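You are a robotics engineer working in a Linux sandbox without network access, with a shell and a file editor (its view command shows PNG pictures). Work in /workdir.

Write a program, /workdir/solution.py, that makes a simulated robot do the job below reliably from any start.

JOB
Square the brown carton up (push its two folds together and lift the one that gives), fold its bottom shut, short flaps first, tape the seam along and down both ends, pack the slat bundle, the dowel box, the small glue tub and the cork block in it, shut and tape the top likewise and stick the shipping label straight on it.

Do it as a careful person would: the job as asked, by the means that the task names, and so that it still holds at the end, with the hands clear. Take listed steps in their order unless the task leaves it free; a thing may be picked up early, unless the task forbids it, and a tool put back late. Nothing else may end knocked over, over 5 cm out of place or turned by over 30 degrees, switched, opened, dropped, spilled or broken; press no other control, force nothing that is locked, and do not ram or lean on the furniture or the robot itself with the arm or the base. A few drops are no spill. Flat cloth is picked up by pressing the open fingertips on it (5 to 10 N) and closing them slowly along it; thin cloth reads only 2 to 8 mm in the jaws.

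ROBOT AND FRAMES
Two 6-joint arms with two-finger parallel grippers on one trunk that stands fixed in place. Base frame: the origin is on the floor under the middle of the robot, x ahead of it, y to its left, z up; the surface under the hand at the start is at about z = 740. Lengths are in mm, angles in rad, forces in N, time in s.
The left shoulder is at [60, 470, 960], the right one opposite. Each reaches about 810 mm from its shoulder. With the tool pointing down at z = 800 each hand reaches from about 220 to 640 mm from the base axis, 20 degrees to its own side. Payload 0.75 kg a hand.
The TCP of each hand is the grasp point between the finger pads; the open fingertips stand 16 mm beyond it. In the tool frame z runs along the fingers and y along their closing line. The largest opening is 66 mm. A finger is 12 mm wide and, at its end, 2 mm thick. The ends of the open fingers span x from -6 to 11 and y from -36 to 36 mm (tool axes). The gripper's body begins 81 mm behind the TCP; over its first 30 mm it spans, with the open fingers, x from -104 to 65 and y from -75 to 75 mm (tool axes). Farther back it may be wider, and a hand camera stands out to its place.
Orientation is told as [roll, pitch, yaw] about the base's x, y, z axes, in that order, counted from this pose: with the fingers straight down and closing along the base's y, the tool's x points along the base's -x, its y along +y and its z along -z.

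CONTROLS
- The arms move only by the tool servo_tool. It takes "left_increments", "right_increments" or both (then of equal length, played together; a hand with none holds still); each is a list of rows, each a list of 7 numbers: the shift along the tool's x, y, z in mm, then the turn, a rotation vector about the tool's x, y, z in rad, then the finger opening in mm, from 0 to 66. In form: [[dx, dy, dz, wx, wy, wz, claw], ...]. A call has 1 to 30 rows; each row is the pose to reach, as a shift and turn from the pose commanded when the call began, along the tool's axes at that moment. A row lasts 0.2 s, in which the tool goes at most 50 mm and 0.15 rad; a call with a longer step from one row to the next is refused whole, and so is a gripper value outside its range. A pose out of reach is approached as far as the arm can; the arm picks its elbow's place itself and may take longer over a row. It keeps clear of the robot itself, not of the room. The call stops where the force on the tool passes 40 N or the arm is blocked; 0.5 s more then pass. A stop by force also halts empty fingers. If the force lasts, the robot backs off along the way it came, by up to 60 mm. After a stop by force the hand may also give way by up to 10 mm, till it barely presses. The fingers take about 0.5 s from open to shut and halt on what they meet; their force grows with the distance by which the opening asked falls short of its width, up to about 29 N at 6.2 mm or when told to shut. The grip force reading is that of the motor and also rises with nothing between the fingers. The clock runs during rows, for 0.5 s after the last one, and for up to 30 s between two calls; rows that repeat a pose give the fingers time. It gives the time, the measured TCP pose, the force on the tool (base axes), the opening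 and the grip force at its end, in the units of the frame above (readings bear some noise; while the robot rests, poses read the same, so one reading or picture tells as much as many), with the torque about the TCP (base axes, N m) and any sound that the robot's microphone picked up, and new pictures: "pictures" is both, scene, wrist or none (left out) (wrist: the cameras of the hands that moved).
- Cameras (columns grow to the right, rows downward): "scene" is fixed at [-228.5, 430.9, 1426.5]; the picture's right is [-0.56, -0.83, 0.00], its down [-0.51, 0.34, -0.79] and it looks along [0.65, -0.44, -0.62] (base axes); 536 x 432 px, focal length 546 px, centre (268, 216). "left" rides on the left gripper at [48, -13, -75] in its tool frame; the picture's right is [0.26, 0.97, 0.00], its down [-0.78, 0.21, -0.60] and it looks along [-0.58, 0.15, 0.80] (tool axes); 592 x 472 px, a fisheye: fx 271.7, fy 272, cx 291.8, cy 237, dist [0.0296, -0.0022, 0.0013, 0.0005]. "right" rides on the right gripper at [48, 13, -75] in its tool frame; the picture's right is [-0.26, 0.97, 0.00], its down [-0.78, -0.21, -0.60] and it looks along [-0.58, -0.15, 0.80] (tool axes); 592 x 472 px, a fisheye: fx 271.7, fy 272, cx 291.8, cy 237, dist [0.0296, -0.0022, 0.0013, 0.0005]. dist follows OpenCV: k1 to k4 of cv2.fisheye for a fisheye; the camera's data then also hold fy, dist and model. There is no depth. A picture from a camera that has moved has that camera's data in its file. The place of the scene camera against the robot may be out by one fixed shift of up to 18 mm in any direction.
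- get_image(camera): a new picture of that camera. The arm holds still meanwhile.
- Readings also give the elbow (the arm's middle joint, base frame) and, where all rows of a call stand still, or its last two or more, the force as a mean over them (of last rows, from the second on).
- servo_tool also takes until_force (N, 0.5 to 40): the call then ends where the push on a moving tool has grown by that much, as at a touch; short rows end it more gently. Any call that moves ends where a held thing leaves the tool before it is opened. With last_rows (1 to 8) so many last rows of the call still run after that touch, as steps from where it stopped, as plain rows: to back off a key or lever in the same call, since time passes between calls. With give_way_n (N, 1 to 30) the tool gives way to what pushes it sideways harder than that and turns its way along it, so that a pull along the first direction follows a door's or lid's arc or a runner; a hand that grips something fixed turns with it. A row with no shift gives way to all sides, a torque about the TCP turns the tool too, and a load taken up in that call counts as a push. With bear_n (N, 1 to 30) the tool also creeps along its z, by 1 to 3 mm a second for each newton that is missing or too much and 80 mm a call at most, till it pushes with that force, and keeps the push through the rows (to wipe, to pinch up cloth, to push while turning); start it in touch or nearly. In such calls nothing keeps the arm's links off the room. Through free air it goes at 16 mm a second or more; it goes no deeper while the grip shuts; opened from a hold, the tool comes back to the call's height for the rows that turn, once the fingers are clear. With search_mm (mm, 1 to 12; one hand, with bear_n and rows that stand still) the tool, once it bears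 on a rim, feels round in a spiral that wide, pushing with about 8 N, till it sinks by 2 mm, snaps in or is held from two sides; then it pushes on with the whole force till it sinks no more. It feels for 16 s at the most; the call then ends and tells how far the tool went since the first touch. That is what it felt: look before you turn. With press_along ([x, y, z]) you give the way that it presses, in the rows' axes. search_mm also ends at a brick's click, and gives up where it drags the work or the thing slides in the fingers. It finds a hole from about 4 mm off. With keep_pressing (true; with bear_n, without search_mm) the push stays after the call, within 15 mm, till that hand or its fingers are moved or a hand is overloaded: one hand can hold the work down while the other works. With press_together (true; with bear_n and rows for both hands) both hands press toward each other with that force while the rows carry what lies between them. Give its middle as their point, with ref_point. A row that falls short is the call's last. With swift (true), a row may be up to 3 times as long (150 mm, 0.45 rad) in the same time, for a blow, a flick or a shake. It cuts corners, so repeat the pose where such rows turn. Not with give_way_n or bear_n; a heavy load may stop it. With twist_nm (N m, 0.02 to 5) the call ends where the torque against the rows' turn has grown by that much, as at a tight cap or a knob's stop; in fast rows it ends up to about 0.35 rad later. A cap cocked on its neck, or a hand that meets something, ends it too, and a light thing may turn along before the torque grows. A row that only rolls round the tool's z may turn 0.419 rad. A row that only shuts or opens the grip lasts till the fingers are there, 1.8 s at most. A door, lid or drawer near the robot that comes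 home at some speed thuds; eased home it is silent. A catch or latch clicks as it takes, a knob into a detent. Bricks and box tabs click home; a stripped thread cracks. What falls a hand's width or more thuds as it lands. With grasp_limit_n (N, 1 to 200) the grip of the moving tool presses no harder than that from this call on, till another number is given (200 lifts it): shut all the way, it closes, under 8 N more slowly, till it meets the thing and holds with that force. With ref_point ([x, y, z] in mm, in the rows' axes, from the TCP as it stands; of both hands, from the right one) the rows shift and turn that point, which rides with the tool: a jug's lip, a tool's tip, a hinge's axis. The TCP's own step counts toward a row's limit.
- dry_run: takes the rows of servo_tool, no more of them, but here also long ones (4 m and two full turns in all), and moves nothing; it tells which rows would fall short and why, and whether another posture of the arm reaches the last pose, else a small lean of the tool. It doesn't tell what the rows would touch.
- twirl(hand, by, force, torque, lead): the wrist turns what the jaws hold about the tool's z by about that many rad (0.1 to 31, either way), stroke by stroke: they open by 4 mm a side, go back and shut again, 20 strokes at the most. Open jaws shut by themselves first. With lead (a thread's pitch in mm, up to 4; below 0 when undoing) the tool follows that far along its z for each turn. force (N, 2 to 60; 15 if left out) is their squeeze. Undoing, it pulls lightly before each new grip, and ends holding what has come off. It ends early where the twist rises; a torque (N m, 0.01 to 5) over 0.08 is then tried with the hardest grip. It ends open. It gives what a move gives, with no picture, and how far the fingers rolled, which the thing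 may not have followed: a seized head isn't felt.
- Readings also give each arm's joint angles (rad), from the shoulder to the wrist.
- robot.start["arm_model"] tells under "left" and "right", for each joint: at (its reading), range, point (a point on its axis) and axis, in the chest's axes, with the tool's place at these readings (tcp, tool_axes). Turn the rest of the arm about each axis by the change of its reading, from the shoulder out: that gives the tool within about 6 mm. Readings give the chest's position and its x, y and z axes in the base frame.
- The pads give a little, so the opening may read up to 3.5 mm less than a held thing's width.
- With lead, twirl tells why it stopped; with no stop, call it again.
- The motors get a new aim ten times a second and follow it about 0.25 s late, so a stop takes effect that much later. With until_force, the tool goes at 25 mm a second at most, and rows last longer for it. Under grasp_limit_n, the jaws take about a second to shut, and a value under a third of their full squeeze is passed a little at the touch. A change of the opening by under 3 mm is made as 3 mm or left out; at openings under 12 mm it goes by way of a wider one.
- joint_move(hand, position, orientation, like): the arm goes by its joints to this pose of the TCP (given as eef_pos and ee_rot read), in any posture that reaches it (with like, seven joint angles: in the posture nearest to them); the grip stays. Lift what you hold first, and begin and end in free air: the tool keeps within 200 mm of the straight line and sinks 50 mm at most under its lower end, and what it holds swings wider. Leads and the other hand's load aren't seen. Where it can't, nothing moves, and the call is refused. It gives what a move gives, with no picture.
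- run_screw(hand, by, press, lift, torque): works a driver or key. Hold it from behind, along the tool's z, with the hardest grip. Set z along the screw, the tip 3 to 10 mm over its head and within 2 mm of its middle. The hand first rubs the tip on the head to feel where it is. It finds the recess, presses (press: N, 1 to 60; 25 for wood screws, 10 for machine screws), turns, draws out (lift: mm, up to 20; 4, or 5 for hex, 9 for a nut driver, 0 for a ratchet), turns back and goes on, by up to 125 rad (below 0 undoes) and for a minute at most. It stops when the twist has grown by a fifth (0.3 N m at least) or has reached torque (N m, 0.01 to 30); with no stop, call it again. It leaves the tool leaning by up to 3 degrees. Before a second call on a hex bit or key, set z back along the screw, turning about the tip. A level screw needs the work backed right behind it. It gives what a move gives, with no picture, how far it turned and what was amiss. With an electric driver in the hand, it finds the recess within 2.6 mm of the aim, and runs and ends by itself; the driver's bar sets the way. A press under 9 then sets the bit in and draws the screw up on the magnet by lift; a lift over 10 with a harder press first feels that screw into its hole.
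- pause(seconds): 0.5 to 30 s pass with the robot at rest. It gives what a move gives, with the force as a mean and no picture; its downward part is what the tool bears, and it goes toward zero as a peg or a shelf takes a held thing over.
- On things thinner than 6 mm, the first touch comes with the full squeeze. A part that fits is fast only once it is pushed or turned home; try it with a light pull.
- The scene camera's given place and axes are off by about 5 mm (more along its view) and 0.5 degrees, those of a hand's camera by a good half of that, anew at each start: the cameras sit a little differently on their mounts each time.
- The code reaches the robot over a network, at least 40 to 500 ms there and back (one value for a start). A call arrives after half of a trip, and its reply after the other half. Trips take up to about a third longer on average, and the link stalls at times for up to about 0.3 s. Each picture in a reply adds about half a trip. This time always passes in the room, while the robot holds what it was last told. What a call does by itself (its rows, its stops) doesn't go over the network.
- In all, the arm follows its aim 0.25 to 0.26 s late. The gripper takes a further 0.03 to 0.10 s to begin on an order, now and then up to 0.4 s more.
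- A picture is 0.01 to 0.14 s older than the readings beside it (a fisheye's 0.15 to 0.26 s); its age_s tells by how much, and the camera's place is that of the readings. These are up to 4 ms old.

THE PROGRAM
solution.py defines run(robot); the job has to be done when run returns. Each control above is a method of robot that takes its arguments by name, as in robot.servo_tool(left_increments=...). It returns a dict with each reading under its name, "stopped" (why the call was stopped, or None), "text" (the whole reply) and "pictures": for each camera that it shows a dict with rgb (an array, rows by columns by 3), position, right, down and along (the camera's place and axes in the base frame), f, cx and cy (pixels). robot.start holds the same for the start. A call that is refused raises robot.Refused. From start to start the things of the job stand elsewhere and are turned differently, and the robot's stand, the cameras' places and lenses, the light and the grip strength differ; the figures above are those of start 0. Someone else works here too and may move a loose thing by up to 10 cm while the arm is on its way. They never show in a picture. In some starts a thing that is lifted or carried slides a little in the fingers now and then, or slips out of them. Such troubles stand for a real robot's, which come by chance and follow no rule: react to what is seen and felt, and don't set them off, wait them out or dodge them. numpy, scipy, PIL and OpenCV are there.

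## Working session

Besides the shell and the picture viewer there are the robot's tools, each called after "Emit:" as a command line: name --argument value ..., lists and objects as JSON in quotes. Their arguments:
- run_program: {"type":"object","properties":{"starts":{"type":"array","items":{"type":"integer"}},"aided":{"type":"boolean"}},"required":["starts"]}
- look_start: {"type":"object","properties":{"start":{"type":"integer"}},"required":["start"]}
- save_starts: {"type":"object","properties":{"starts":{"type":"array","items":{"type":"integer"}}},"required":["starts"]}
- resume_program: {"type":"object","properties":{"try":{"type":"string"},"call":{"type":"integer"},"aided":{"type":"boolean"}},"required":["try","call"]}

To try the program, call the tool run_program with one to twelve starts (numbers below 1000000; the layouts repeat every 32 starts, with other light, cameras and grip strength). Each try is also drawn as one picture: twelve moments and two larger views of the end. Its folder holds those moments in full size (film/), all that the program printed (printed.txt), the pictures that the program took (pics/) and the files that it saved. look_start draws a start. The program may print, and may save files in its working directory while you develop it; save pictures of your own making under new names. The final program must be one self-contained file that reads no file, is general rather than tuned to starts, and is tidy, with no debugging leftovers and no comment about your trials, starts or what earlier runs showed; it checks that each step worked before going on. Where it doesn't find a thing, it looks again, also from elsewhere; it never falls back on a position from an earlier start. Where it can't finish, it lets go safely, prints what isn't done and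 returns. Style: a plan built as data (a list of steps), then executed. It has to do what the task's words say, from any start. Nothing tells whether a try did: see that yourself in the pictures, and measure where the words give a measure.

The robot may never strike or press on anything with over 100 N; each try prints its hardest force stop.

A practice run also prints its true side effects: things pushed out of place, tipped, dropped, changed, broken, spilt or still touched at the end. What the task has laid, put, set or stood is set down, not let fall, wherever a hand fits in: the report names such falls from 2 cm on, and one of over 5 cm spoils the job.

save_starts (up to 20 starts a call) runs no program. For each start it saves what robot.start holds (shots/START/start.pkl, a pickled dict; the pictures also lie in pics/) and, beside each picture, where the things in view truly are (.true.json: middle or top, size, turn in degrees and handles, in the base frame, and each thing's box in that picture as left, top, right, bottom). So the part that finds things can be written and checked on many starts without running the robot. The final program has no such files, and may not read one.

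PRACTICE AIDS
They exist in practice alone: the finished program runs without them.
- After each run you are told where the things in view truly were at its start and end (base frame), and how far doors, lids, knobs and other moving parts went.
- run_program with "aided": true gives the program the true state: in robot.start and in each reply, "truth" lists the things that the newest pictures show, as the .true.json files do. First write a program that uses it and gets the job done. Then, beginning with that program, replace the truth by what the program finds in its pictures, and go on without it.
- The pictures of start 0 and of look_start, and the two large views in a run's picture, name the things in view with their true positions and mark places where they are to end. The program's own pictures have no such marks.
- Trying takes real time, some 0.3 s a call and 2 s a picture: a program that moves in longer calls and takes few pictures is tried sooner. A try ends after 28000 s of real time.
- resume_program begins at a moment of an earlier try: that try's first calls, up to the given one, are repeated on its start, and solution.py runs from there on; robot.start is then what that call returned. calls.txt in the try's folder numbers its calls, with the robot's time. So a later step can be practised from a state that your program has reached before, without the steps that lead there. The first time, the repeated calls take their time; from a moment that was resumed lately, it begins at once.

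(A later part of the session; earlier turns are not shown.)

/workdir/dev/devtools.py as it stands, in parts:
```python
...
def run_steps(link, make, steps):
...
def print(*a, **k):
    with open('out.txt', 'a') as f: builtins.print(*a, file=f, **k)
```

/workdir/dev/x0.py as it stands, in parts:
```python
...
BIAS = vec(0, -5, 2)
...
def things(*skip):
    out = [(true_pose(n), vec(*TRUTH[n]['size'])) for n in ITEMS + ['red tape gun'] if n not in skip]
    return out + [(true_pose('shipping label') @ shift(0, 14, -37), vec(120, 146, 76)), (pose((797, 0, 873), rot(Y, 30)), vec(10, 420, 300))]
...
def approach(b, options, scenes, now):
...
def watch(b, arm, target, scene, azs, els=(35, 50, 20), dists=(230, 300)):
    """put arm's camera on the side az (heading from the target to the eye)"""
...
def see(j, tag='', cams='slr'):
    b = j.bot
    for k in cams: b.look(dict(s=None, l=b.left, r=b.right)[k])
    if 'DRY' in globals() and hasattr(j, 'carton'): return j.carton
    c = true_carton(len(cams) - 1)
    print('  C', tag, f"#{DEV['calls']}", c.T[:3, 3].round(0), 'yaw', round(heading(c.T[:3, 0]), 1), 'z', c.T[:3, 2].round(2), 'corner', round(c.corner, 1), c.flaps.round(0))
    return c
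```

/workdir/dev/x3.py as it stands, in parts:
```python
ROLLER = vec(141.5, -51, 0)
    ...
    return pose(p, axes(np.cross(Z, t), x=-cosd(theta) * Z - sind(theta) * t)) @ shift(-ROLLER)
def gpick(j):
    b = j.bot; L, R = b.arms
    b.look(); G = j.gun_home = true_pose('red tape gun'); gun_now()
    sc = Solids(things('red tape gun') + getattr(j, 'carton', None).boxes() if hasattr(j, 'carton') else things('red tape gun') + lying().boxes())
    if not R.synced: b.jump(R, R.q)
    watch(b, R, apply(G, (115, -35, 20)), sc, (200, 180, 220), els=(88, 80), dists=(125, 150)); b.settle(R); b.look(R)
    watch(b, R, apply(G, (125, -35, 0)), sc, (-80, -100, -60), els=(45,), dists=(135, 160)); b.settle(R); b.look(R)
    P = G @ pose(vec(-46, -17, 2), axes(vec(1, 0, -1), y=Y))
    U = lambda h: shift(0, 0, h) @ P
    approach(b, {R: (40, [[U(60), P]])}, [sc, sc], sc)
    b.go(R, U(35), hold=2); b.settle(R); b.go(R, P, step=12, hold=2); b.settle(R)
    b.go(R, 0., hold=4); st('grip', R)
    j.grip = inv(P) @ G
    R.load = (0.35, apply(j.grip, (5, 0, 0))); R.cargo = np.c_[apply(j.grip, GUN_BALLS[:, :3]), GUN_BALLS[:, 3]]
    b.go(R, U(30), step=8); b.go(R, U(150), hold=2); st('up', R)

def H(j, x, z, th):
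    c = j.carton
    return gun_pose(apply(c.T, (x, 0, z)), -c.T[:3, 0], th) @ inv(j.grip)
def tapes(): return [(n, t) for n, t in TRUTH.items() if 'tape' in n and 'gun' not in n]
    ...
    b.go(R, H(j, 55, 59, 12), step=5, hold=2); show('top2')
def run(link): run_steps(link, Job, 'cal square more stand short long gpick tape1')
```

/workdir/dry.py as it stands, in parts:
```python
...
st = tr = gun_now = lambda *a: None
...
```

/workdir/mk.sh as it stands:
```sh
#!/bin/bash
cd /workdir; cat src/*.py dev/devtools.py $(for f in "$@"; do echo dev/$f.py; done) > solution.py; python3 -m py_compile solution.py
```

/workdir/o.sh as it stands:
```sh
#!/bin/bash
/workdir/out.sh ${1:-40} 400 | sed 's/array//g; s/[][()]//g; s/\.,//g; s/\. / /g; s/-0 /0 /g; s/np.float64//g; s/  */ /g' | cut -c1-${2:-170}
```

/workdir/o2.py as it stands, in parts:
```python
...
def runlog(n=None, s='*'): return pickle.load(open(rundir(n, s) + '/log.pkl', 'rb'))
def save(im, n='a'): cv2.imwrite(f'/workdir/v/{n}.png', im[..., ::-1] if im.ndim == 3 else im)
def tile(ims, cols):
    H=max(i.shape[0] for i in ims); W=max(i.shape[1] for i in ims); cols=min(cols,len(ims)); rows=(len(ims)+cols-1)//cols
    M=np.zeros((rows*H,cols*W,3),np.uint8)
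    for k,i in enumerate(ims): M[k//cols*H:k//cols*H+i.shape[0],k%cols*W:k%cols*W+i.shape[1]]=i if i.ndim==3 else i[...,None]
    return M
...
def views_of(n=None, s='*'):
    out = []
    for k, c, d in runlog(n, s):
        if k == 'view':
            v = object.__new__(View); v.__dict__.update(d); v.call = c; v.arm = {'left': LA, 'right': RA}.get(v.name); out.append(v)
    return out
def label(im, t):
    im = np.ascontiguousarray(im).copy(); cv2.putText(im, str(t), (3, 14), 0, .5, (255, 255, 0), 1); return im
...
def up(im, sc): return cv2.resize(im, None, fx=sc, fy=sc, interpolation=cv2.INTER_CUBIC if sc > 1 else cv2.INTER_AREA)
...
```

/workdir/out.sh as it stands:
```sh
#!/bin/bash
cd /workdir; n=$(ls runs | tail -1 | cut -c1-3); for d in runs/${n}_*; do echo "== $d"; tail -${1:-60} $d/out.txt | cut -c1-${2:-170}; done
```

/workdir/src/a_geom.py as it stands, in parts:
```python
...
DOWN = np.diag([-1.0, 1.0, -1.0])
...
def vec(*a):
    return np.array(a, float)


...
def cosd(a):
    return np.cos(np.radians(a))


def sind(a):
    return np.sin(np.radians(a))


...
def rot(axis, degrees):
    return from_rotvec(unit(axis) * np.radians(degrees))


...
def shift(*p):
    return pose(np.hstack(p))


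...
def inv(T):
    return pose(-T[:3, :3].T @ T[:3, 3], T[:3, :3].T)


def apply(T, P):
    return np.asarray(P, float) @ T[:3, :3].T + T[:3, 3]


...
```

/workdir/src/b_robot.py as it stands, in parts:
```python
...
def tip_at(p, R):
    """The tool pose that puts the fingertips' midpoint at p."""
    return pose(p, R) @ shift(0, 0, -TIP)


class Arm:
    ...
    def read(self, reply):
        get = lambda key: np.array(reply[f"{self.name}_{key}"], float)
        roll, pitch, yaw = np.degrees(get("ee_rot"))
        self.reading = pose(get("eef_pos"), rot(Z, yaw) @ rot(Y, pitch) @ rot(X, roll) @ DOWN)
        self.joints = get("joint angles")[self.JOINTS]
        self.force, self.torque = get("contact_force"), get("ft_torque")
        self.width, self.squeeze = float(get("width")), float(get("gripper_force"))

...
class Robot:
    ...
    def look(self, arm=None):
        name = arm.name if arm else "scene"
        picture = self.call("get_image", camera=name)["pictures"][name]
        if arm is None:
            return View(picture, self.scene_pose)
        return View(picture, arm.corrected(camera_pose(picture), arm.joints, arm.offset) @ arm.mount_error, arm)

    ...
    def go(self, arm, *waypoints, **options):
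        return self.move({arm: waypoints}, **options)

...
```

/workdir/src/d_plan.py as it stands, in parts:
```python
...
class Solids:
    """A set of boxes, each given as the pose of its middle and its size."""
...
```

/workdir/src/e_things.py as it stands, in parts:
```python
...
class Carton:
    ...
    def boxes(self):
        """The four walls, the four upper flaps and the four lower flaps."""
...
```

```bash
cd /workdir && tail -19 runs/049*/calls.txt | cut -c1-120; rm -f v/a.png; python3 -c "
from o2 import *
for k,c,d in runlog(49):
    if k=='play': d=d['right']; print(c,d['now'][:3,3].round(),d['aim'][:3,3].round(),d['rows'][-1], d['force'])
vs=views_of(49)[1:]
save(tile([up(v.rgb[:300,100:500],1.7) for v in vs],2))
"
```

```text
197 451.5 s get_image
198 452.7 s servo_tool
199 457.2 s servo_tool
200 459.5 s servo_tool
201 460.5 s servo_tool
202 460.6 s get_image
203 462.8 s servo_tool
204 463.8 s servo_tool
205 464.7 s servo_tool
206 464.8 s get_image
207 465.8 s servo_tool
208 468.4 s servo_tool
209 469.8 s joint_move
210 470.6 s servo_tool
211 471.8 s servo_tool
212 472.8 s servo_tool
213 473.7 s servo_tool
214 475.3 s servo_tool
215 476.3 s servo_tool
198 [ 330. -104.  980.] [ 331. -102.  983.] [ 0.86 -0.01  2.03  0.42  0.44  0.99] [ 4.5  3.6 -1. ]
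199 [ 561. -237.  955.] [ 560. -237.  956.] [ 0.5   0.42  1.41 -0.22  0.89 -0.57] [-8.8 -5.7 -0.9]
200 [ 584. -282.  832.] [ 582. -281.  832.] [ 0.44  0.85  1.02 -0.28  1.27 -1.39] [-12.1  -4.8   0. ]
201 [ 583. -281.  832.] [ 582. -281.  832.] [ 0.44  0.85  1.02 -0.28  1.27 -1.39] [13.1  5.4 -3.1]
203 [ 605. -325.  827.] [ 606. -323.  826.] [ 0.09  0.95  0.92  0.53  1.36 -1.8 ] [-13.1  -0.8   1.7]
204 [ 606. -320.  826.] [ 606. -323.  826.] [ 0.09  0.95  0.92  0.53  1.36 -1.8 ] [-13.   -1.8   0.9]
205 [ 606. -322.  827.] [ 606. -323.  826.] [ 0.09  0.95  0.92  0.53  1.36 -1.8 ] [-10.8  -0.9   1.9]
207 [ 608. -322.  826.] [ 606. -323.  826.] [ 0.09  0.95  0.92  0.53  1.36 -1.8 ] [1.9 0.3 0.8]
208 [ 524. -261.  814.] [ 523. -264.  815.] [ 0.35  0.49  1.87  0.64  0.29 -0.95] [ 7.8  2.6 -3.5]
210 [ 420. -322.  831.] [ 420. -321.  833.] [ 0.51  0.2   2.47  0.71 -0.37 -0.43] [ 5.1  2.5 -3.4]
211 [ 418. -323.  805.] [ 420. -321.  808.] [ 0.51  0.3   2.47  0.57 -0.45 -0.28] [-0.9 -1.7  3. ]
212 [ 422. -320.  809.] [ 420. -321.  808.] [ 0.51  0.3   2.47  0.57 -0.45 -0.28] [-1.2 -1.3 -4.4]
213 [ 419. -320.  808.] [ 420. -321.  808.] [ 0.51  0.3   2.47  0.57 -0.45 -0.28] [ 3.7  3.3 -4.3]
214 [ 438. -312.  800.] [ 420. -321.  773.] [ 0.51  0.44  2.46  0.46 -0.56 -0.15] [-7.2 -3.1 31.6]
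```

View /workdir/v/a.png

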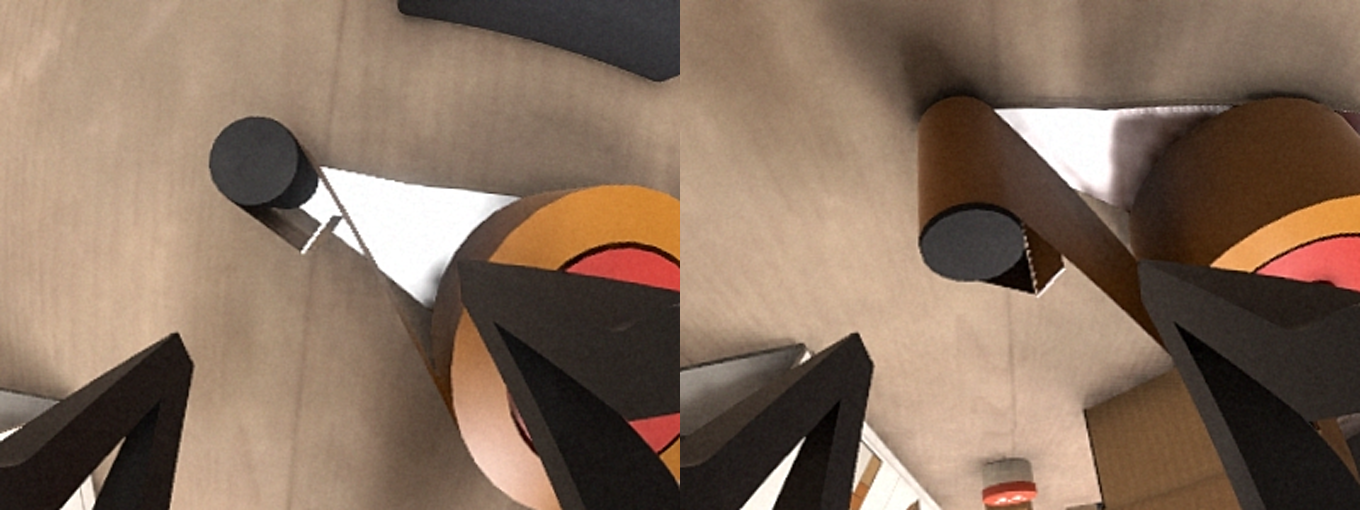

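```bash
cd /workdir && sed -i '/^    watch(b, R/d; s/\[sc, sc\], sc)/[sc, sc], Solids(things() + j.carton.boxes()))/' dev/x3.py; ./mk.sh x0 x3; python3 dry.py 48 long | cut -c1-100 | grep -v '  C '
```

```text
  pick 15.3 {'right': (0, array([ 0.51,  0.2 ,  2.47,  0.71, -0.37, -0.43]))}
ok gpick 17.0
  pick 20.0 {'right': (0, array([ 0.75,  0.17,  1.64,  2.67, -0.55,  0.11]))}
press [ 0. -0. -0.] [126.  -0.  -8.] [-1.  7. -1.] []up [ 0.  0. -0.] [126.  -0.  35.] [-1.  7. -1.]
```

Emit:
resume_program --try "048_start15" --call 196 --aided true

```text
start 15: the program ran to its end; ended at 468 s after 15 calls; force stops 0; side effects: pk carton back bottom is still touched; pk carton front bottom is still touched; picture: runs/050_start15/film.png
truly, at the start (base frame, mm): brown carton middle [433.0, 75.0, 742.0], turned -90.0 degrees; slat bundle middle [451.0, 364.0, 755.0], turned -178.0 degrees; brown carton inside top [393.0, 75.0, 818.0], turned -90.0 degrees; dowel box middle [431.0, 476.0, 757.0], turned 71.0 degrees; small glue tub middle [609.0, 54.0, 757.0], turned 3.0 degrees; cork block middle [610.0, 206.0, 754.0], turned 98.0 degrees; shipping label middle [493.0, -445.0, 815.0], turned -90.0 degrees; brown carton back bottom flap middle [349.0, -75.0, 751.0], turned to 0.0 degrees (shut 90.0, open 0.0); brown carton back wall middle [433.0, -75.0, 751.0], turned to 178.0 degrees (shut 90.0, open 0.0); brown carton left wall middle [433.0, 110.0, 748.0], turned to 2.0 degrees (shut 90.0, open 0.0); brown carton left top flap middle [513.0, 110.0, 748.0], turned to 0.0 degrees (shut 90.0, open 0.0); brown carton left bottom flap middle [353.0, 110.0, 748.0], turned to 0.0 degrees (shut 90.0, open 0.0); brown carton front bottom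 flap middle [349.0, 75.0, 742.0], turned to 0.0 degrees (shut 90.0, open 0.0); brown carton back top flap middle [517.0, -75.0, 751.0], turned to 0.0 degrees (shut 90.0, open 0.0); brown carton front top flap middle [517.0, 75.0, 742.0], turned to 0.0 degrees (shut 90.0, open 0.0); red tape gun middle [462.0, -291.0, 769.0], turned 10.0 degrees
truly, at the end (base frame, mm): brown carton middle [356.0, -102.0, 861.0], turned -45.0 degrees; slat bundle middle [451.0, 364.0, 755.0], turned -178.0 degrees; brown carton inside top [410.0, -47.0, 901.0], turned -45.0 degrees; dowel box middle [431.0, 476.0, 757.0], turned 71.0 degrees; small glue tub middle [609.0, 54.0, 757.0], turned 3.0 degrees; cork block middle [610.0, 206.0, 754.0], turned 98.0 degrees; shipping label middle [493.0, -445.0, 815.0], turned -90.0 degrees; brown carton left bottom flap middle [359.0, 2.0, 903.0], turned to 90.8 degrees (shut 90.0, open 0.0); red tape gun middle [458.0, -291.0, 769.0], turned 8.0 degrees; brown carton back bottom flap middle [441.0, -24.0, 908.0], turned to 88.8 degrees (shut 90.0, open 0.0); brown carton front bottom flap middle [383.0, -75.0, 908.0], turned to 89.2 degrees (shut 90.0, open 0.0); brown carton left wall middle [333.0, 30.0, 861.0], turned to 87.6 degrees (shut 90.0, open 0.0); brown carton back wall middle [468.0, 3.0, 861.0], turned to 92.4 degrees (shut 90.0, open 0.0); brown carton right bottom flap middle [465.0, -100.0, 902.0], turned to 91.4 degrees (shut 90.0, open 0.0); brown carton left top flap middle [333.0, 30.0, 781.0], turned to 0.0 degrees (shut 90.0, open 0.0); label feeder middle [519.0, -445.0, 777.0], turned -90.0 degrees
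truly, parts that move: brown carton back bottom flap turns from 90 (shut) to 0 (open) degrees: 0 at the start, 0 to 90.3 on the way, 88.8 at the end; brown carton back wall turns from 90 (shut) to 0 (open) degrees: 178 at the start, 92.4 to 178 on the way, 92.4 at the end; brown carton left wall turns from 90 (shut) to 0 (open) degrees: 2 at the start, 2 to 87.6 on the way, 87.6 at the end; brown carton left top flap turns from 90 (shut) to 0 (open) degrees: 0 at the start, 0 to 0 on the way, 0 at the end; brown carton left bottom flap turns from 90 (shut) to 0 (open) degrees: 0 at the start, 0 to 90.8 on the way, 90.8 at the end; brown carton front bottom flap turns from 90 (shut) to 0 (open) degrees: 0 at the start, 0 to 90.3 on the way, 89.2 at the end; brown carton back top flap turns from 90 (shut) to 0 (open) degrees: 0 at the start, 0 to 0.6 on the way, 0.3 at the end; brown carton front top flap turns from 90 (shut) to 0 (open) degrees: 0 at the start, 0 to 4.4 on the way, 4.4 at the end
```

```bash
cd /workdir && ./o.sh 30 300
```

```text
== runs/050_start15
restored 048_start15/ck_451.2_334.pkl long 0.2
 gun False 462.0, -291.0, 769.0 10.0 0 373.0, -324.0, 769.0 740.0, 798.0
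 pick 15.3 {'right': 0, 0.51, 0.2 , 2.47, 0.71, -0.37, -0.43}
grip #210 r 421 -320 773 err 1.4 0.3 0.2 0 0.2 0 F -4 -2 7 w 21.6 32.3
 ! 211 stopped in row 4 right hand: the held thing left the tool; the commanded pose is now the measured one 'stopped in row 4 right hand: the held thing left the tool; the commanded pose is now the measured one'
FAILURE gpick stopped in row 4 right hand: the held thing left the tool; the commanded pose is now the measured one
```

```bash
cd /workdir
python3 - <<'EOF'
s=open('/workdir/dev/x3.py').read()
s=s.replace("def gpick(j):","""def gpick(j):
    for _ in range(3):
        try: return gpick1(j)
        except Failure as e:
            if 'left the tool' not in str(e): raise
            b = j.bot; R = b.right; b.go(R, 45., hold=3); b.go(R, shift(0, 0, 70) @ R.aim); b.look(R)
def gpick1(j):""")
open('/workdir/dev/x3.py','w').write(s)
EOF
./mk.sh x0 x3
```

```text
(no output)
```

Emit:
resume_program --try "048_start15" --call 196 --aided true

```text
start 15: the program ran to its end; ended at 494 s after 38 calls; force stops 0; side effects: pk carton back bottom is still touched; pk carton front bottom is still touched; pk gun is still touched; picture: runs/051_start15/film.png
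truly, at the start (base frame, mm): brown carton middle [433.0, 75.0, 742.0], turned -90.0 degrees; slat bundle middle [451.0, 364.0, 755.0], turned -178.0 degrees; brown carton inside top [393.0, 75.0, 818.0], turned -90.0 degrees; dowel box middle [431.0, 476.0, 757.0], turned 71.0 degrees; small glue tub middle [609.0, 54.0, 757.0], turned 3.0 degrees; cork block middle [610.0, 206.0, 754.0], turned 98.0 degrees; shipping label middle [493.0, -445.0, 815.0], turned -90.0 degrees; brown carton back bottom flap middle [349.0, -75.0, 751.0], turned to 0.0 degrees (shut 90.0, open 0.0); brown carton back wall middle [433.0, -75.0, 751.0], turned to 178.0 degrees (shut 90.0, open 0.0); brown carton left wall middle [433.0, 110.0, 748.0], turned to 2.0 degrees (shut 90.0, open 0.0); brown carton left top flap middle [513.0, 110.0, 748.0], turned to 0.0 degrees (shut 90.0, open 0.0); brown carton left bottom flap middle [353.0, 110.0, 748.0], turned to 0.0 degrees (shut 90.0, open 0.0); brown carton front bottom flap middle [349.0, 75.0, 742.0], turned to 0.0 degrees (shut 90.0, open 0.0); brown carton back top flap middle [517.0, -75.0, 751.0], turned to 0.0 degrees (shut 90.0, open 0.0); brown carton front top flap middle [517.0, 75.0, 742.0], turned to 0.0 degrees (shut 90.0, open 0.0); red tape gun middle [462.0, -291.0, 769.0], turned 10.0 degrees
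truly, at the end (base frame, mm): brown carton middle [352.0, -102.0, 861.0], turned -45.0 degrees; slat bundle middle [451.0, 364.0, 755.0], turned -178.0 degrees; brown carton inside top [406.0, -47.0, 901.0], turned -45.0 degrees; dowel box middle [431.0, 476.0, 757.0], turned 71.0 degrees; small glue tub middle [609.0, 54.0, 757.0], turned 3.0 degrees; cork block middle [610.0, 206.0, 754.0], turned 98.0 degrees; shipping label middle [493.0, -445.0, 815.0], turned -90.0 degrees; brown carton left bottom flap middle [355.0, 2.0, 903.0], turned to 90.8 degrees (shut 90.0, open 0.0); red tape gun middle [466.0, -105.0, 1070.0], turned -56.0 degrees; brown carton back bottom flap middle [438.0, -24.0, 907.0], turned to 90.4 degrees (shut 90.0, open 0.0); brown carton front bottom flap middle [379.0, -74.0, 907.0], turned to 90.3 degrees (shut 90.0, open 0.0); brown carton left wall middle [329.0, 30.0, 861.0], turned to 87.6 degrees (shut 90.0, open 0.0); brown carton back wall middle [465.0, 3.0, 861.0], turned to 92.4 degrees (shut 90.0, open 0.0); brown carton right bottom flap middle [462.0, -100.0, 902.0], turned to 91.3 degrees (shut 90.0, open 0.0); brown carton left top flap middle [329.0, 30.0, 781.0], turned to -0.0 degrees (shut 90.0, open 0.0); brown carton back top flap middle [465.0, 4.0, 778.0], turned to -1.0 degrees (shut 90.0, open 0.0)
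truly, parts that move: brown carton back bottom flap turns from 90 (shut) to 0 (open) degrees: 0 at the start, 0 to 90.4 on the way, 90.4 at the end; brown carton back wall turns from 90 (shut) to 0 (open) degrees: 178 at the start, 92.4 to 178 on the way, 92.4 at the end; brown carton left wall turns from 90 (shut) to 0 (open) degrees: 2 at the start, 2 to 87.6 on the way, 87.6 at the end; brown carton left top flap turns from 90 (shut) to 0 (open) degrees: 0 at the start, 0 to 0 on the way, -0 at the end; brown carton left bottom flap turns from 90 (shut) to 0 (open) degrees: 0 at the start, 0 to 90.8 on the way, 90.8 at the end; brown carton front bottom flap turns from 90 (shut) to 0 (open) degrees: 0 at the start, 0 to 90.3 on the way, 90.3 at the end; brown carton back top flap turns from 90 (shut) to 0 (open) degrees: 0 at the start, -1 to 0.6 on the way, -1 at the end; brown carton front top flap turns from 90 (shut) to 0 (open) degrees: 0 at the start, 0 to 4.4 on the way, 4.4 at the end
```

```bash
cd /workdir && ./o.sh 30 300
```

```text
== runs/051_start15
restored 048_start15/ck_451.2_334.pkl long 0.2
 gun False 462.0, -291.0, 769.0 10.0 0 373.0, -324.0, 769.0 740.0, 798.0
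 pick 15.3 {'right': 0, 0.51, 0.2 , 2.47, 0.71, -0.37, -0.43}
grip #212 r 420 -321 772 err -0.1 -0.8 -1.1 0 0.1 0.1 F -1 0 6 w 21.6 32.6
up #214 r 418 -321 917 err -1.8 -0.4 -6.4 -0.1 0.9 -0.2 F 0 0 -8 w 21.6 32.4
CK gpick call 214 t=474
 pick 20.0 {'right': 0, 0.75, 0.17, 1.64, 2.67, -0.55, 0.11}
press -1 0 1 129 0 -6 7 0 -7 C #222 409 -54 864 yaw -44.8 z -0.01 0.01 1 corner 87.6 90 91 90 91 -1 0 4 0.
up -11 2 0 119 2 36 4 1 -9 C #226 409 -54 864 yaw -44.7 z -0.01 0.01 1 corner 87.6 90 91 90 91 -1 0 4 0.
 ! 227 None 'heard: rip'
top 3 -2 -2 74 -4 57 2 -8 -6 C #230 408 -54 863 yaw -44.8 z 0 0 1 corner 87.6 90 91 90 91 -1 0 4 -0.
 ! 231 None 'heard: rip'
top2 4 -2 -1 61 -2 58 0 1 -4 C #234 408 -54 863 yaw -44.8 z 0 0 1 corner 87.6 90 91 90 91 -1 0 4 -0.
CK tape1 call 234 t=494
```

```bash
cd /workdir && rm -f v/a.png; python3 -c "
from o2 import *
vs={v.call:v for v in views_of(51)}
save(tile([label(up(vs[c].rgb[0:330,90:500],1.1),c) for c in (222,226,230,234)]+[label(up(vs[c].rgb[0:165,220:425],2.2),c) for c in (228,232)],3))
"
```

```text
(no output)
```

View /workdir/v/a.png

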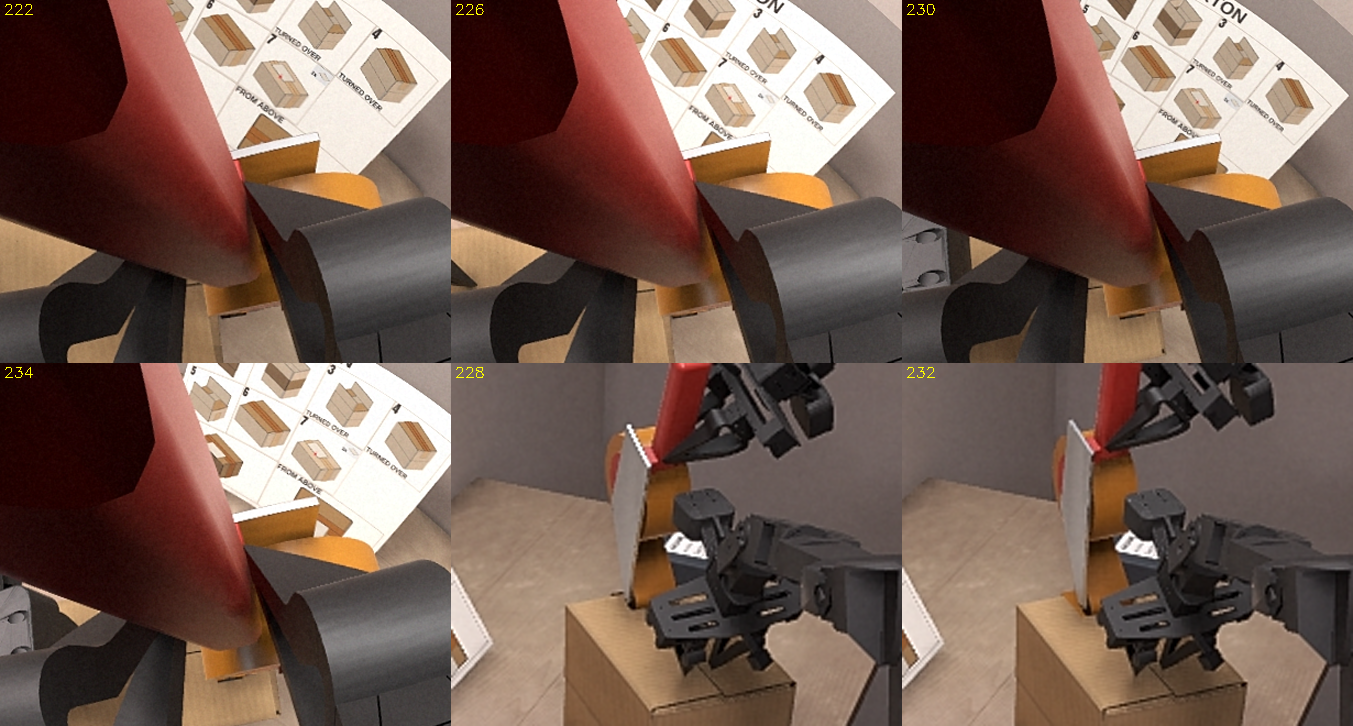

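```bash
cd /workdir
python3 - <<'EOF'
s=open('/workdir/dev/x3.py').read()
s=s[:s.index("def run(link)")]+'''
def tape2(j):
    b = j.bot; L, R = b.arms; c = j.carton; u = c.T[:3, 0]
    sc = Solids(things('red tape gun') + c.boxes())
    def show(tag):
        print(tag, ((R.now - R.aim)[:3, 3] @ c.T[:3, :3]).round(0), apply(inv(c.T) @ R.now @ j.grip, ROLLER).round(), (R.force @ c.T[:3, :3]).round(), tapes(), end=''); see(j, '', 'sl')
        t = TRUTH['red tape gun']; print('    gun', apply(inv(R.now @ j.grip), [t['centre'] + BIAS, t['handles'][0] + BIAS]).round())
    b.go(R, -12 * Z, H(j, 35, 59, 12), step=5, hold=2)
    b.go(L, 0 * Z, L.aim @ shift(0, 0, -60), step=10); show('left off')
    watch(b, L, apply(c.T, (-60, 0, 40)), sc, (80, 90, 100), els=(25, 35), dists=(300, 340))
    b.go(R, H(j, -30, 59, 25), step=8, hold=2); show('mid')
    b.go(R, (H(j, -100, 59, 45), -8 * Z), step=8, hold=2); show('end')
    b.go(R, *[(H(j, -112 + 13 * cosd(a), 45 + 13 * sind(a), 45), -4 * (u * cosd(a) + Z * sind(a))) for a in (90, 120, 150, 180)], step=4, hold=2); show('corner')
    b.go(R, H(j, -125, -5, 45), step=5, hold=2); show('down')
def cut(j):
    b = j.bot; L, R = b.arms; c = j.carton; u = c.T[:3, 0]
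    for th in (38, 32, 26, 20):
        b.go(R, H(j, -125 - max(0, 35 - th) * .43, -5, th), step=5, hold=2); st(th, R); see(j, '', 'sl')
def run(link): run_steps(link, Job, 'cal square more stand short long gpick tape1 tape2 cut')
'''
open('/workdir/dev/x3.py','w').write(s)
EOF
./mk.sh x0 x3; python3 dry.py 51 tape1 | cut -c1-100 | grep -v '  C \|gun'
```

```text
 [-89.   2.  -3.]]
  pick 20.0 {'left': (0, array([0.22, 0.38, 1.99, 1.48, 1.42, 0.79]))}
 [-44. 111.  -3.]]
 [ 72. 215.  -3.]]
 [ 80. 242.  -3.]]
 [ 45. 278.  -3.]]
ok tape2 26.6
ok cut 34.0
```

Emit:
resume_program --try "051_start15" --call 234 --aided true

```text
start 15: the program ran to its end; ended at 529 s after 31 calls; force stops 0; side effects: pk gun is still touched; picture: runs/052_start15/film.png
truly, at the start (base frame, mm): brown carton middle [433.0, 75.0, 742.0], turned -90.0 degrees; slat bundle middle [451.0, 364.0, 755.0], turned -178.0 degrees; brown carton inside top [393.0, 75.0, 818.0], turned -90.0 degrees; dowel box middle [431.0, 476.0, 757.0], turned 71.0 degrees; small glue tub middle [609.0, 54.0, 757.0], turned 3.0 degrees; cork block middle [610.0, 206.0, 754.0], turned 98.0 degrees; shipping label middle [493.0, -445.0, 815.0], turned -90.0 degrees; brown carton back bottom flap middle [349.0, -75.0, 751.0], turned to 0.0 degrees (shut 90.0, open 0.0); brown carton back wall middle [433.0, -75.0, 751.0], turned to 178.0 degrees (shut 90.0, open 0.0); brown carton left wall middle [433.0, 110.0, 748.0], turned to 2.0 degrees (shut 90.0, open 0.0); brown carton left top flap middle [513.0, 110.0, 748.0], turned to 0.0 degrees (shut 90.0, open 0.0); brown carton left bottom flap middle [353.0, 110.0, 748.0], turned to 0.0 degrees (shut 90.0, open 0.0); brown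 carton front bottom flap middle [349.0, 75.0, 742.0], turned to 0.0 degrees (shut 90.0, open 0.0); brown carton back top flap middle [517.0, -75.0, 751.0], turned to 0.0 degrees (shut 90.0, open 0.0); brown carton front top flap middle [517.0, 75.0, 742.0], turned to 0.0 degrees (shut 90.0, open 0.0); red tape gun middle [462.0, -291.0, 769.0], turned 10.0 degrees
truly, at the end (base frame, mm): brown carton middle [356.0, -97.0, 861.0], turned -44.0 degrees; slat bundle middle [451.0, 364.0, 755.0], turned -178.0 degrees; brown carton inside top [410.0, -42.0, 901.0], turned -44.0 degrees; dowel box middle [431.0, 476.0, 757.0], turned 71.0 degrees; small glue tub middle [609.0, 54.0, 757.0], turned 3.0 degrees; cork block middle [610.0, 206.0, 754.0], turned 98.0 degrees; shipping label middle [493.0, -445.0, 815.0], turned -90.0 degrees; red tape gun middle [344.0, 36.0, 1066.0], turned -43.0 degrees; brown carton left bottom flap middle [358.0, 6.0, 903.0], turned to 90.7 degrees (shut 90.0, open 0.0); brown carton left wall middle [332.0, 33.0, 861.0], turned to 87.5 degrees (shut 90.0, open 0.0); brown carton back wall middle [468.0, 9.0, 861.0], turned to 92.5 degrees (shut 90.0, open 0.0); brown carton back bottom flap middle [441.0, -19.0, 907.0], turned to 90.4 degrees (shut 90.0, open 0.0); brown carton front bottom flap middle [383.0, -70.0, 907.0], turned to 90.3 degrees (shut 90.0, open 0.0); brown carton left top flap middle [332.0, 33.0, 781.0], turned to -0.0 degrees (shut 90.0, open 0.0); brown carton back top flap middle [467.0, 7.0, 778.0], turned to 2.7 degrees (shut 90.0, open 0.0)
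truly, parts that move: brown carton back bottom flap turns from 90 (shut) to 0 (open) degrees: 0 at the start, 0 to 90.4 on the way, 90.4 at the end; brown carton back wall turns from 90 (shut) to 0 (open) degrees: 178 at the start, 92.4 to 178 on the way, 92.5 at the end; brown carton left wall turns from 90 (shut) to 0 (open) degrees: 2 at the start, 2 to 87.6 on the way, 87.5 at the end; brown carton left top flap turns from 90 (shut) to 0 (open) degrees: 0 at the start, 0 to 0 on the way, -0 at the end; brown carton left bottom flap turns from 90 (shut) to 0 (open) degrees: 0 at the start, 0 to 90.8 on the way, 90.7 at the end; brown carton front bottom flap turns from 90 (shut) to 0 (open) degrees: 0 at the start, 0 to 90.3 on the way, 90.3 at the end; brown carton back top flap turns from 90 (shut) to 0 (open) degrees: 0 at the start, -0.9 to 2.7 on the way, 2.7 at the end; brown carton front top flap turns from 90 (shut) to 0 (open) degrees: 0 at the start, 0 to 4.4 on the way, 4.4 at the end
```

```bash
cd /workdir && ./o.sh 50 200
```

```text
== runs/052_start15
restored 051_start15/ck_493.6_442.pkl tape1 0.3
 ! 235 None 'heard: rip'
left off 5 -1 -1 41 -2 58 3 -7 -2 C #238 409 -52 863 yaw -44.1 z 0 0 1 corner 87.5 90 91 90 91 0 0 4 -0.
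 gun -2 -1 -6.
 -95 -20 -6.
 pick 20.0 {'left': 0, 0.22, 0.38, 1.99, 1.48, 1.42, 0.79}
 ! 242 None 'heard: rip, rip'
mid 2 -2 -2 -27 -3 57 4 -7 -1 C #244 410 -52 863 yaw -44.1 z 0 0 1 corner 87.5 90 91 90 91 0 0 4 -0.
 gun -2 -1 -4.
 -95 -20 -4.
 ! 245 None 'heard: rip'
end 0 -1 -2 -100 -2 57 10 -11 -6 C #247 410 -52 863 yaw -44.1 z 0 0 1 corner 87.5 90 91 90 91 0 0 4 -0.
 gun -2 -1 -4.
 -95 -21 -3.
 ! 248 None 'heard: rip'
corner 13 6 10 -110 6 57 1 -2 2 C #250 410 -52 863 yaw -44.2 z 0 0 1 corner 87.5 90 91 90 91 0 0 4 -0.
 gun -2 -1 -3.
 -96 -21 -2.
 ! 251 None 'heard: rip'
down 14 10 33 -104 19 33 -2 3 12 C #253 410 -51 863 yaw -44.2 z 0 0 1 corner 87.5 90 91 90 91 1 0 4 -0.
 gun -8 6 -2.
 -96 -30 -5.
CK tape2 call 253 t=521
 ! 254 None 'heard: rip'
38 #254 r 276 90 1065 err 17 -4.4 37.9 1.3 -4.1 0 F -1 10 10 w 24.6 32.3
 C #256 410 -51 863 yaw -44.1 z 0 0 1 corner 87.5 90 91 90 91 1 0 4 -0.
32 #257 r 288 77 1077 err 16.9 -5.9 41.5 1.8 -4.4 -0.1 F 0 10 13 w 24.6 31.4
 C #259 411 -51 863 yaw -44.1 z 0 0 1 corner 87.5 90 91 90 91 2 0 4 -0.
26 #260 r 301 63 1087 err 18.8 -8.3 45.6 2.5 -4.6 -0.1 F 0 6 14 w 24.6 32.0
 C #262 412 -50 863 yaw -44.1 z 0 0 1 corner 87.5 90 91 90 91 2 0 4 -0.
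20 #263 r 315 50 1095 err 20 -9.6 49.1 2.8 -5 -0.2 F 0 6 15 w 24.6 32.0
 C #265 412 -49 863 yaw -44.1 z 0 0 1 corner 87.5 90 91 90 91 3 0 4 -0.
CK cut call 265 t=529
```

```bash
cd /workdir && rm -f v/a.png; python3 -c "
from o2 import *
vs={v.call:v for v in views_of(52)}
save(tile([label(vs[c].rgb[0:330,70:520],c) for c in (244,250,253)]+[label(up(vs[c].rgb[20:220,250:475],2),c) for c in (243,249,264)],3))
"
```

```text
(no output)
```

View /workdir/v/a.png

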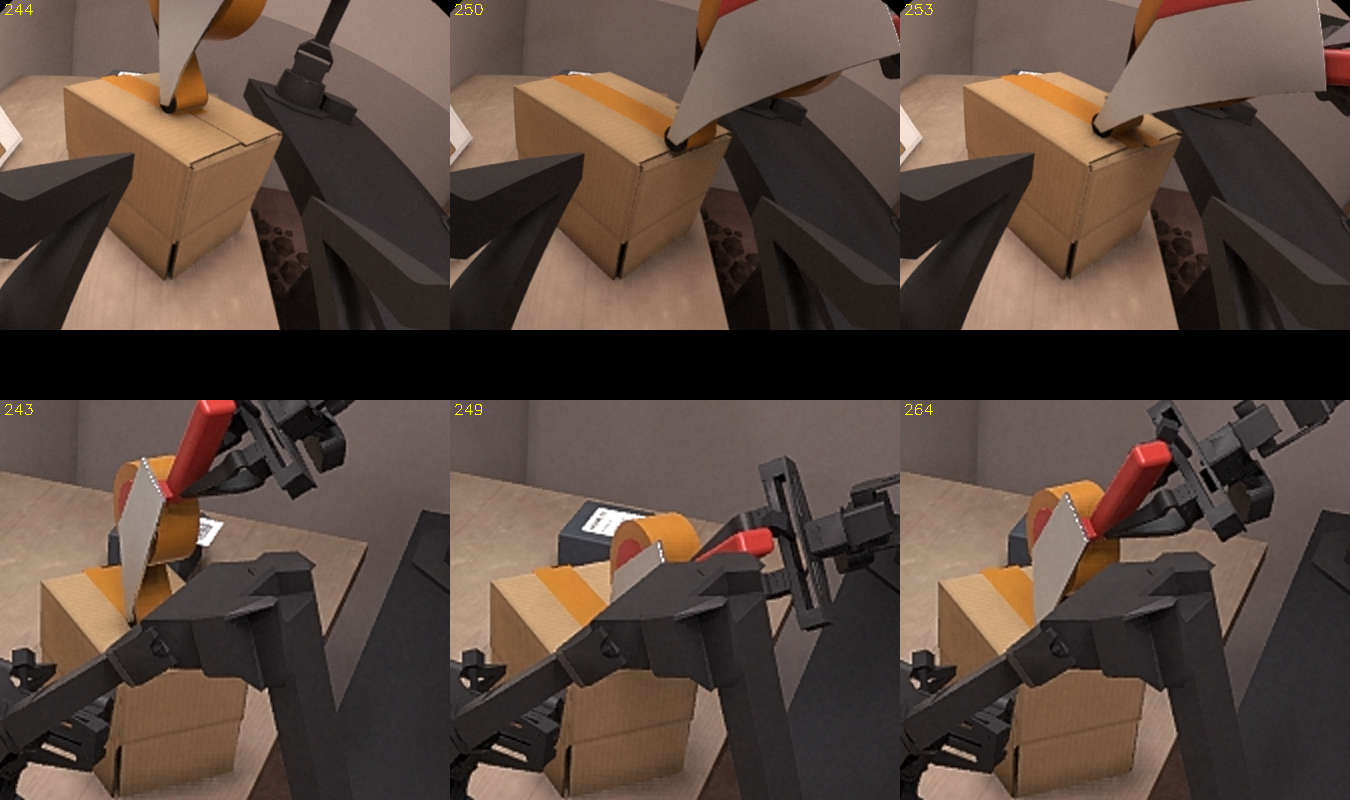

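```bash
cd /workdir
python3 - <<'EOF'
s=open('/workdir/dev/x3.py').read()
i=s.index("    watch(b, L, apply(c.T, (-60"); k=s.index("def run(link)")
s=s[:i]+'''    Rs = [c.T[:3, :3] @ rot(Z, az) @ rot(Y, t) @ rot(Z, r) @ DOWN for t in (30, 20) for az in (100, 120, 140) for r in (180, 135, 225)]
    paths = [[tip_at(apply(c.T, (-15, 60, z)), Q) for z in (75, 50)] for Q in Rs]
    gun = [(c.T @ shift(-100, -20, 200), vec(400, 100, 300))]
    i, = approach(b, {L: (0, paths)}, [Solids(c.boxes() + gun)] * 2, sc)
    b.go(L, paths[i][1], -14 * Z, step=6, hold=2)
    b.go(R, H(j, -30, 59, 25), (H(j, -100, 59, 45), -6 * Z), step=8, hold=2); show('end')
    b.go(R, (H(j, -112, 60, 45), 0 * Z), H(j, -145, 59, 45), step=5, hold=2); show('over')
    b.go(R, H(j, -145, 35, 45), H(j, -135, 18, 45), step=5, hold=2); show('arc')
    b.go(R, H(j, -126, 12, 45), 5 * u, step=5, hold=2); show('wall')
    b.go(R, H(j, -126, -8, 45), step=5, hold=2); show('down')
def cut(j):
    b = j.bot; L, R = b.arms; c = j.carton; u = c.T[:3, 0]
    for th in (38, 32, 26, 20):
        b.go(R, H(j, -126 - max(0, 35 - th) * .43, -8, th), step=5, hold=2); st(th, R); see(j, '', 'sl')
    b.go(R, (H(j, -150, -8, 20), 0 * Z), step=5, hold=2); st('away', R); see(j, '', 'sl')
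'''+s[k:]
open('/workdir/dev/x3.py','w').write(s)
EOF
./mk.sh x0 x3; python3 dry.py 51 tape1 | cut -c1-100 | grep -v '  C \|gun\|^ \['
```

```text
  pick 6.2 {'left': (5, array([ 0.73,  0.76,  0.84,  0.48,  1.31, -0.39]))}
ok tape2 28.4
ok cut 37.6
```

Emit:
resume_program --try "051_start15" --call 234 --aided true

```text
start 15: the program ran to its end; ended at 535 s after 39 calls; force stops 0; side effects: pk carton back bottom is still touched; pk gun is still touched; picture: runs/053_start15/film.png
truly, at the start (base frame, mm): brown carton middle [433.0, 75.0, 742.0], turned -90.0 degrees; slat bundle middle [451.0, 364.0, 755.0], turned -178.0 degrees; brown carton inside top [393.0, 75.0, 818.0], turned -90.0 degrees; dowel box middle [431.0, 476.0, 757.0], turned 71.0 degrees; small glue tub middle [609.0, 54.0, 757.0], turned 3.0 degrees; cork block middle [610.0, 206.0, 754.0], turned 98.0 degrees; shipping label middle [493.0, -445.0, 815.0], turned -90.0 degrees; brown carton back bottom flap middle [349.0, -75.0, 751.0], turned to 0.0 degrees (shut 90.0, open 0.0); brown carton back wall middle [433.0, -75.0, 751.0], turned to 178.0 degrees (shut 90.0, open 0.0); brown carton left wall middle [433.0, 110.0, 748.0], turned to 2.0 degrees (shut 90.0, open 0.0); brown carton left top flap middle [513.0, 110.0, 748.0], turned to 0.0 degrees (shut 90.0, open 0.0); brown carton left bottom flap middle [353.0, 110.0, 748.0], turned to 0.0 degrees (shut 90.0, open 0.0); brown carton front bottom flap middle [349.0, 75.0, 742.0], turned to 0.0 degrees (shut 90.0, open 0.0); brown carton back top flap middle [517.0, -75.0, 751.0], turned to 0.0 degrees (shut 90.0, open 0.0); brown carton front top flap middle [517.0, 75.0, 742.0], turned to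 0.0 degrees (shut 90.0, open 0.0); red tape gun middle [462.0, -291.0, 769.0], turned 10.0 degrees
truly, at the end (base frame, mm): brown carton middle [354.0, -100.0, 861.0], turned -44.0 degrees; slat bundle middle [451.0, 364.0, 755.0], turned -178.0 degrees; brown carton inside top [408.0, -45.0, 901.0], turned -44.0 degrees; dowel box middle [431.0, 476.0, 757.0], turned 71.0 degrees; small glue tub middle [609.0, 54.0, 757.0], turned 3.0 degrees; cork block middle [610.0, 206.0, 754.0], turned 98.0 degrees; shipping label middle [493.0, -445.0, 815.0], turned -90.0 degrees; brown carton back bottom flap middle [439.0, -21.0, 907.0], turned to 90.3 degrees (shut 90.0, open 0.0); brown carton back wall middle [466.0, 6.0, 861.0], turned to 92.5 degrees (shut 90.0, open 0.0); red tape gun middle [304.0, 62.0, 1004.0], turned -45.0 degrees; brown carton left bottom flap middle [356.0, 3.0, 903.0], turned to 90.7 degrees (shut 90.0, open 0.0); brown carton front bottom flap middle [381.0, -72.0, 907.0], turned to 90.3 degrees (shut 90.0, open 0.0); brown carton left wall middle [330.0, 31.0, 861.0], turned to 87.5 degrees (shut 90.0, open 0.0); brown carton back top flap middle [466.0, 6.0, 778.0], turned to 0.4 degrees (shut 90.0, open 0.0); brown carton left top flap middle [330.0, 31.0, 782.0], turned to -0.0 degrees (shut 90.0, open 0.0); leaflet middle [797.0, 0.0, 873.0], turned -90.0 degrees
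truly, parts that move: brown carton back bottom flap turns from 90 (shut) to 0 (open) degrees: 0 at the start, 0 to 90.4 on the way, 90.3 at the end; brown carton back wall turns from 90 (shut) to 0 (open) degrees: 178 at the start, 92.5 to 178 on the way, 92.5 at the end; brown carton left wall turns from 90 (shut) to 0 (open) degrees: 2 at the start, 2 to 87.5 on the way, 87.5 at the end; brown carton left top flap turns from 90 (shut) to 0 (open) degrees: 0 at the start, 0 to 0 on the way, -0 at the end; brown carton left bottom flap turns from 90 (shut) to 0 (open) degrees: 0 at the start, 0 to 90.7 on the way, 90.7 at the end; brown carton front bottom flap turns from 90 (shut) to 0 (open) degrees: 0 at the start, 0 to 90.3 on the way, 90.3 at the end; brown carton back top flap turns from 90 (shut) to 0 (open) degrees: 0 at the start, -0.9 to 0.4 on the way, 0.4 at the end; brown carton front top flap turns from 90 (shut) to 0 (open) degrees: 0 at the start, 0 to 0 on the way, 0 at the end
```

```bash
cd /workdir && ./o.sh 50 200
```

```text
== runs/053_start15
restored 051_start15/ck_493.6_442.pkl tape1 0.3
 ! 235 None 'heard: rip'
left off 5 -1 -1 42 -3 58 2 -6 -3 C #238 409 -52 863 yaw -44.1 z 0 0 1 corner 87.5 90 91 90 91 0 0 4 -0.
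 gun -2 -2 -6.
 -96 -21 -6.
 pick 6.2 {'left': 5, 0.73, 0.76, 0.84, 0.48, 1.31, -0.39}
 ! 243 None 'heard: rip, rip, rip'
end 0 -1 -2 -101 -2 57 11 -11 -7 C #246 410 -52 863 yaw -44.1 z 0 0 1 corner 87.5 90 91 90 91 0 0 4 -0.
 gun -2 -1 -3.
 -96 -20 -3.
over 1 2 3 -146 2 61 5 -5 -5 C #249 410 -52 863 yaw -44.1 z 0 0 1 corner 87.5 90 91 90 91 0 0 4 -0.
 gun -1 -1 -1.
 -93 -20 -0.
arc -1 1 0 -136 2 18 -14 14 -1 C #252 410 -52 863 yaw -44.1 z 0 0 1 corner 87.5 90 91 90 91 0 0 4 -0.
 gun -2 -2 -2.
 -95 -20 -2.
wall 6 4 2 -123 5 12 -16 12 -3 C #255 410 -52 863 yaw -44.1 z 0 0 1 corner 87.5 90 91 90 91 0 0 4 -0.
 gun -2 -4 -3.
 -95 -18 -2.
down 6 4 3 -123 3 -7 -5 0 -1 C #258 410 -52 863 yaw -44.1 z 0 0 1 corner 87.5 90 91 90 91 0 0 4 -0.
 gun -1 -3 -3.
 -95 -18 -2.
CK tape2 call 258 t=524
 ! 259 None 'heard: snap'
38 #259 r 264 95 1026 err 5.3 -1 2 1.1 0.3 -1.1 F -2 19 -4 w 21.9 31.6
 C #261 410 -52 863 yaw -44.1 z 0 0 1 corner 87.5 90 91 90 91 0 0 4 -0.
32 #262 r 274 84 1039 err 4.1 -0.2 6.7 1.3 -0.2 -0.6 F -2 15 -2 w 21.9 32.1
 C #264 410 -52 863 yaw -44.1 z 0 0 1 corner 87.5 90 91 90 91 0 0 4 -0.
26 #265 r 284 72 1048 err 2.4 -0.5 9.6 1.4 -0.6 -0.4 F -2 12 -1 w 21.9 32.3
 C #267 410 -52 863 yaw -44.1 z 0 0 1 corner 87.5 90 91 90 91 0 0 4 -0.
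20 #268 r 296 60 1055 err 2.1 0 12.3 1.8 -0.5 -0.4 F -1 14 1 w 21.9 31.7
 C #270 410 -52 863 yaw -44.0 z 0 0 1 corner 87.5 90 91 90 91 0 0 4 -0.
away #271 r 280 73 1045 err -1.3 0.7 2.3 0.4 -0.2 -0.2 F -2 -12 -7 w 21.9 32.4
 C #273 410 -52 863 yaw -44.0 z 0 0 1 corner 87.5 90 91 90 91 0 0 4 -0.
CK cut call 273 t=534
```

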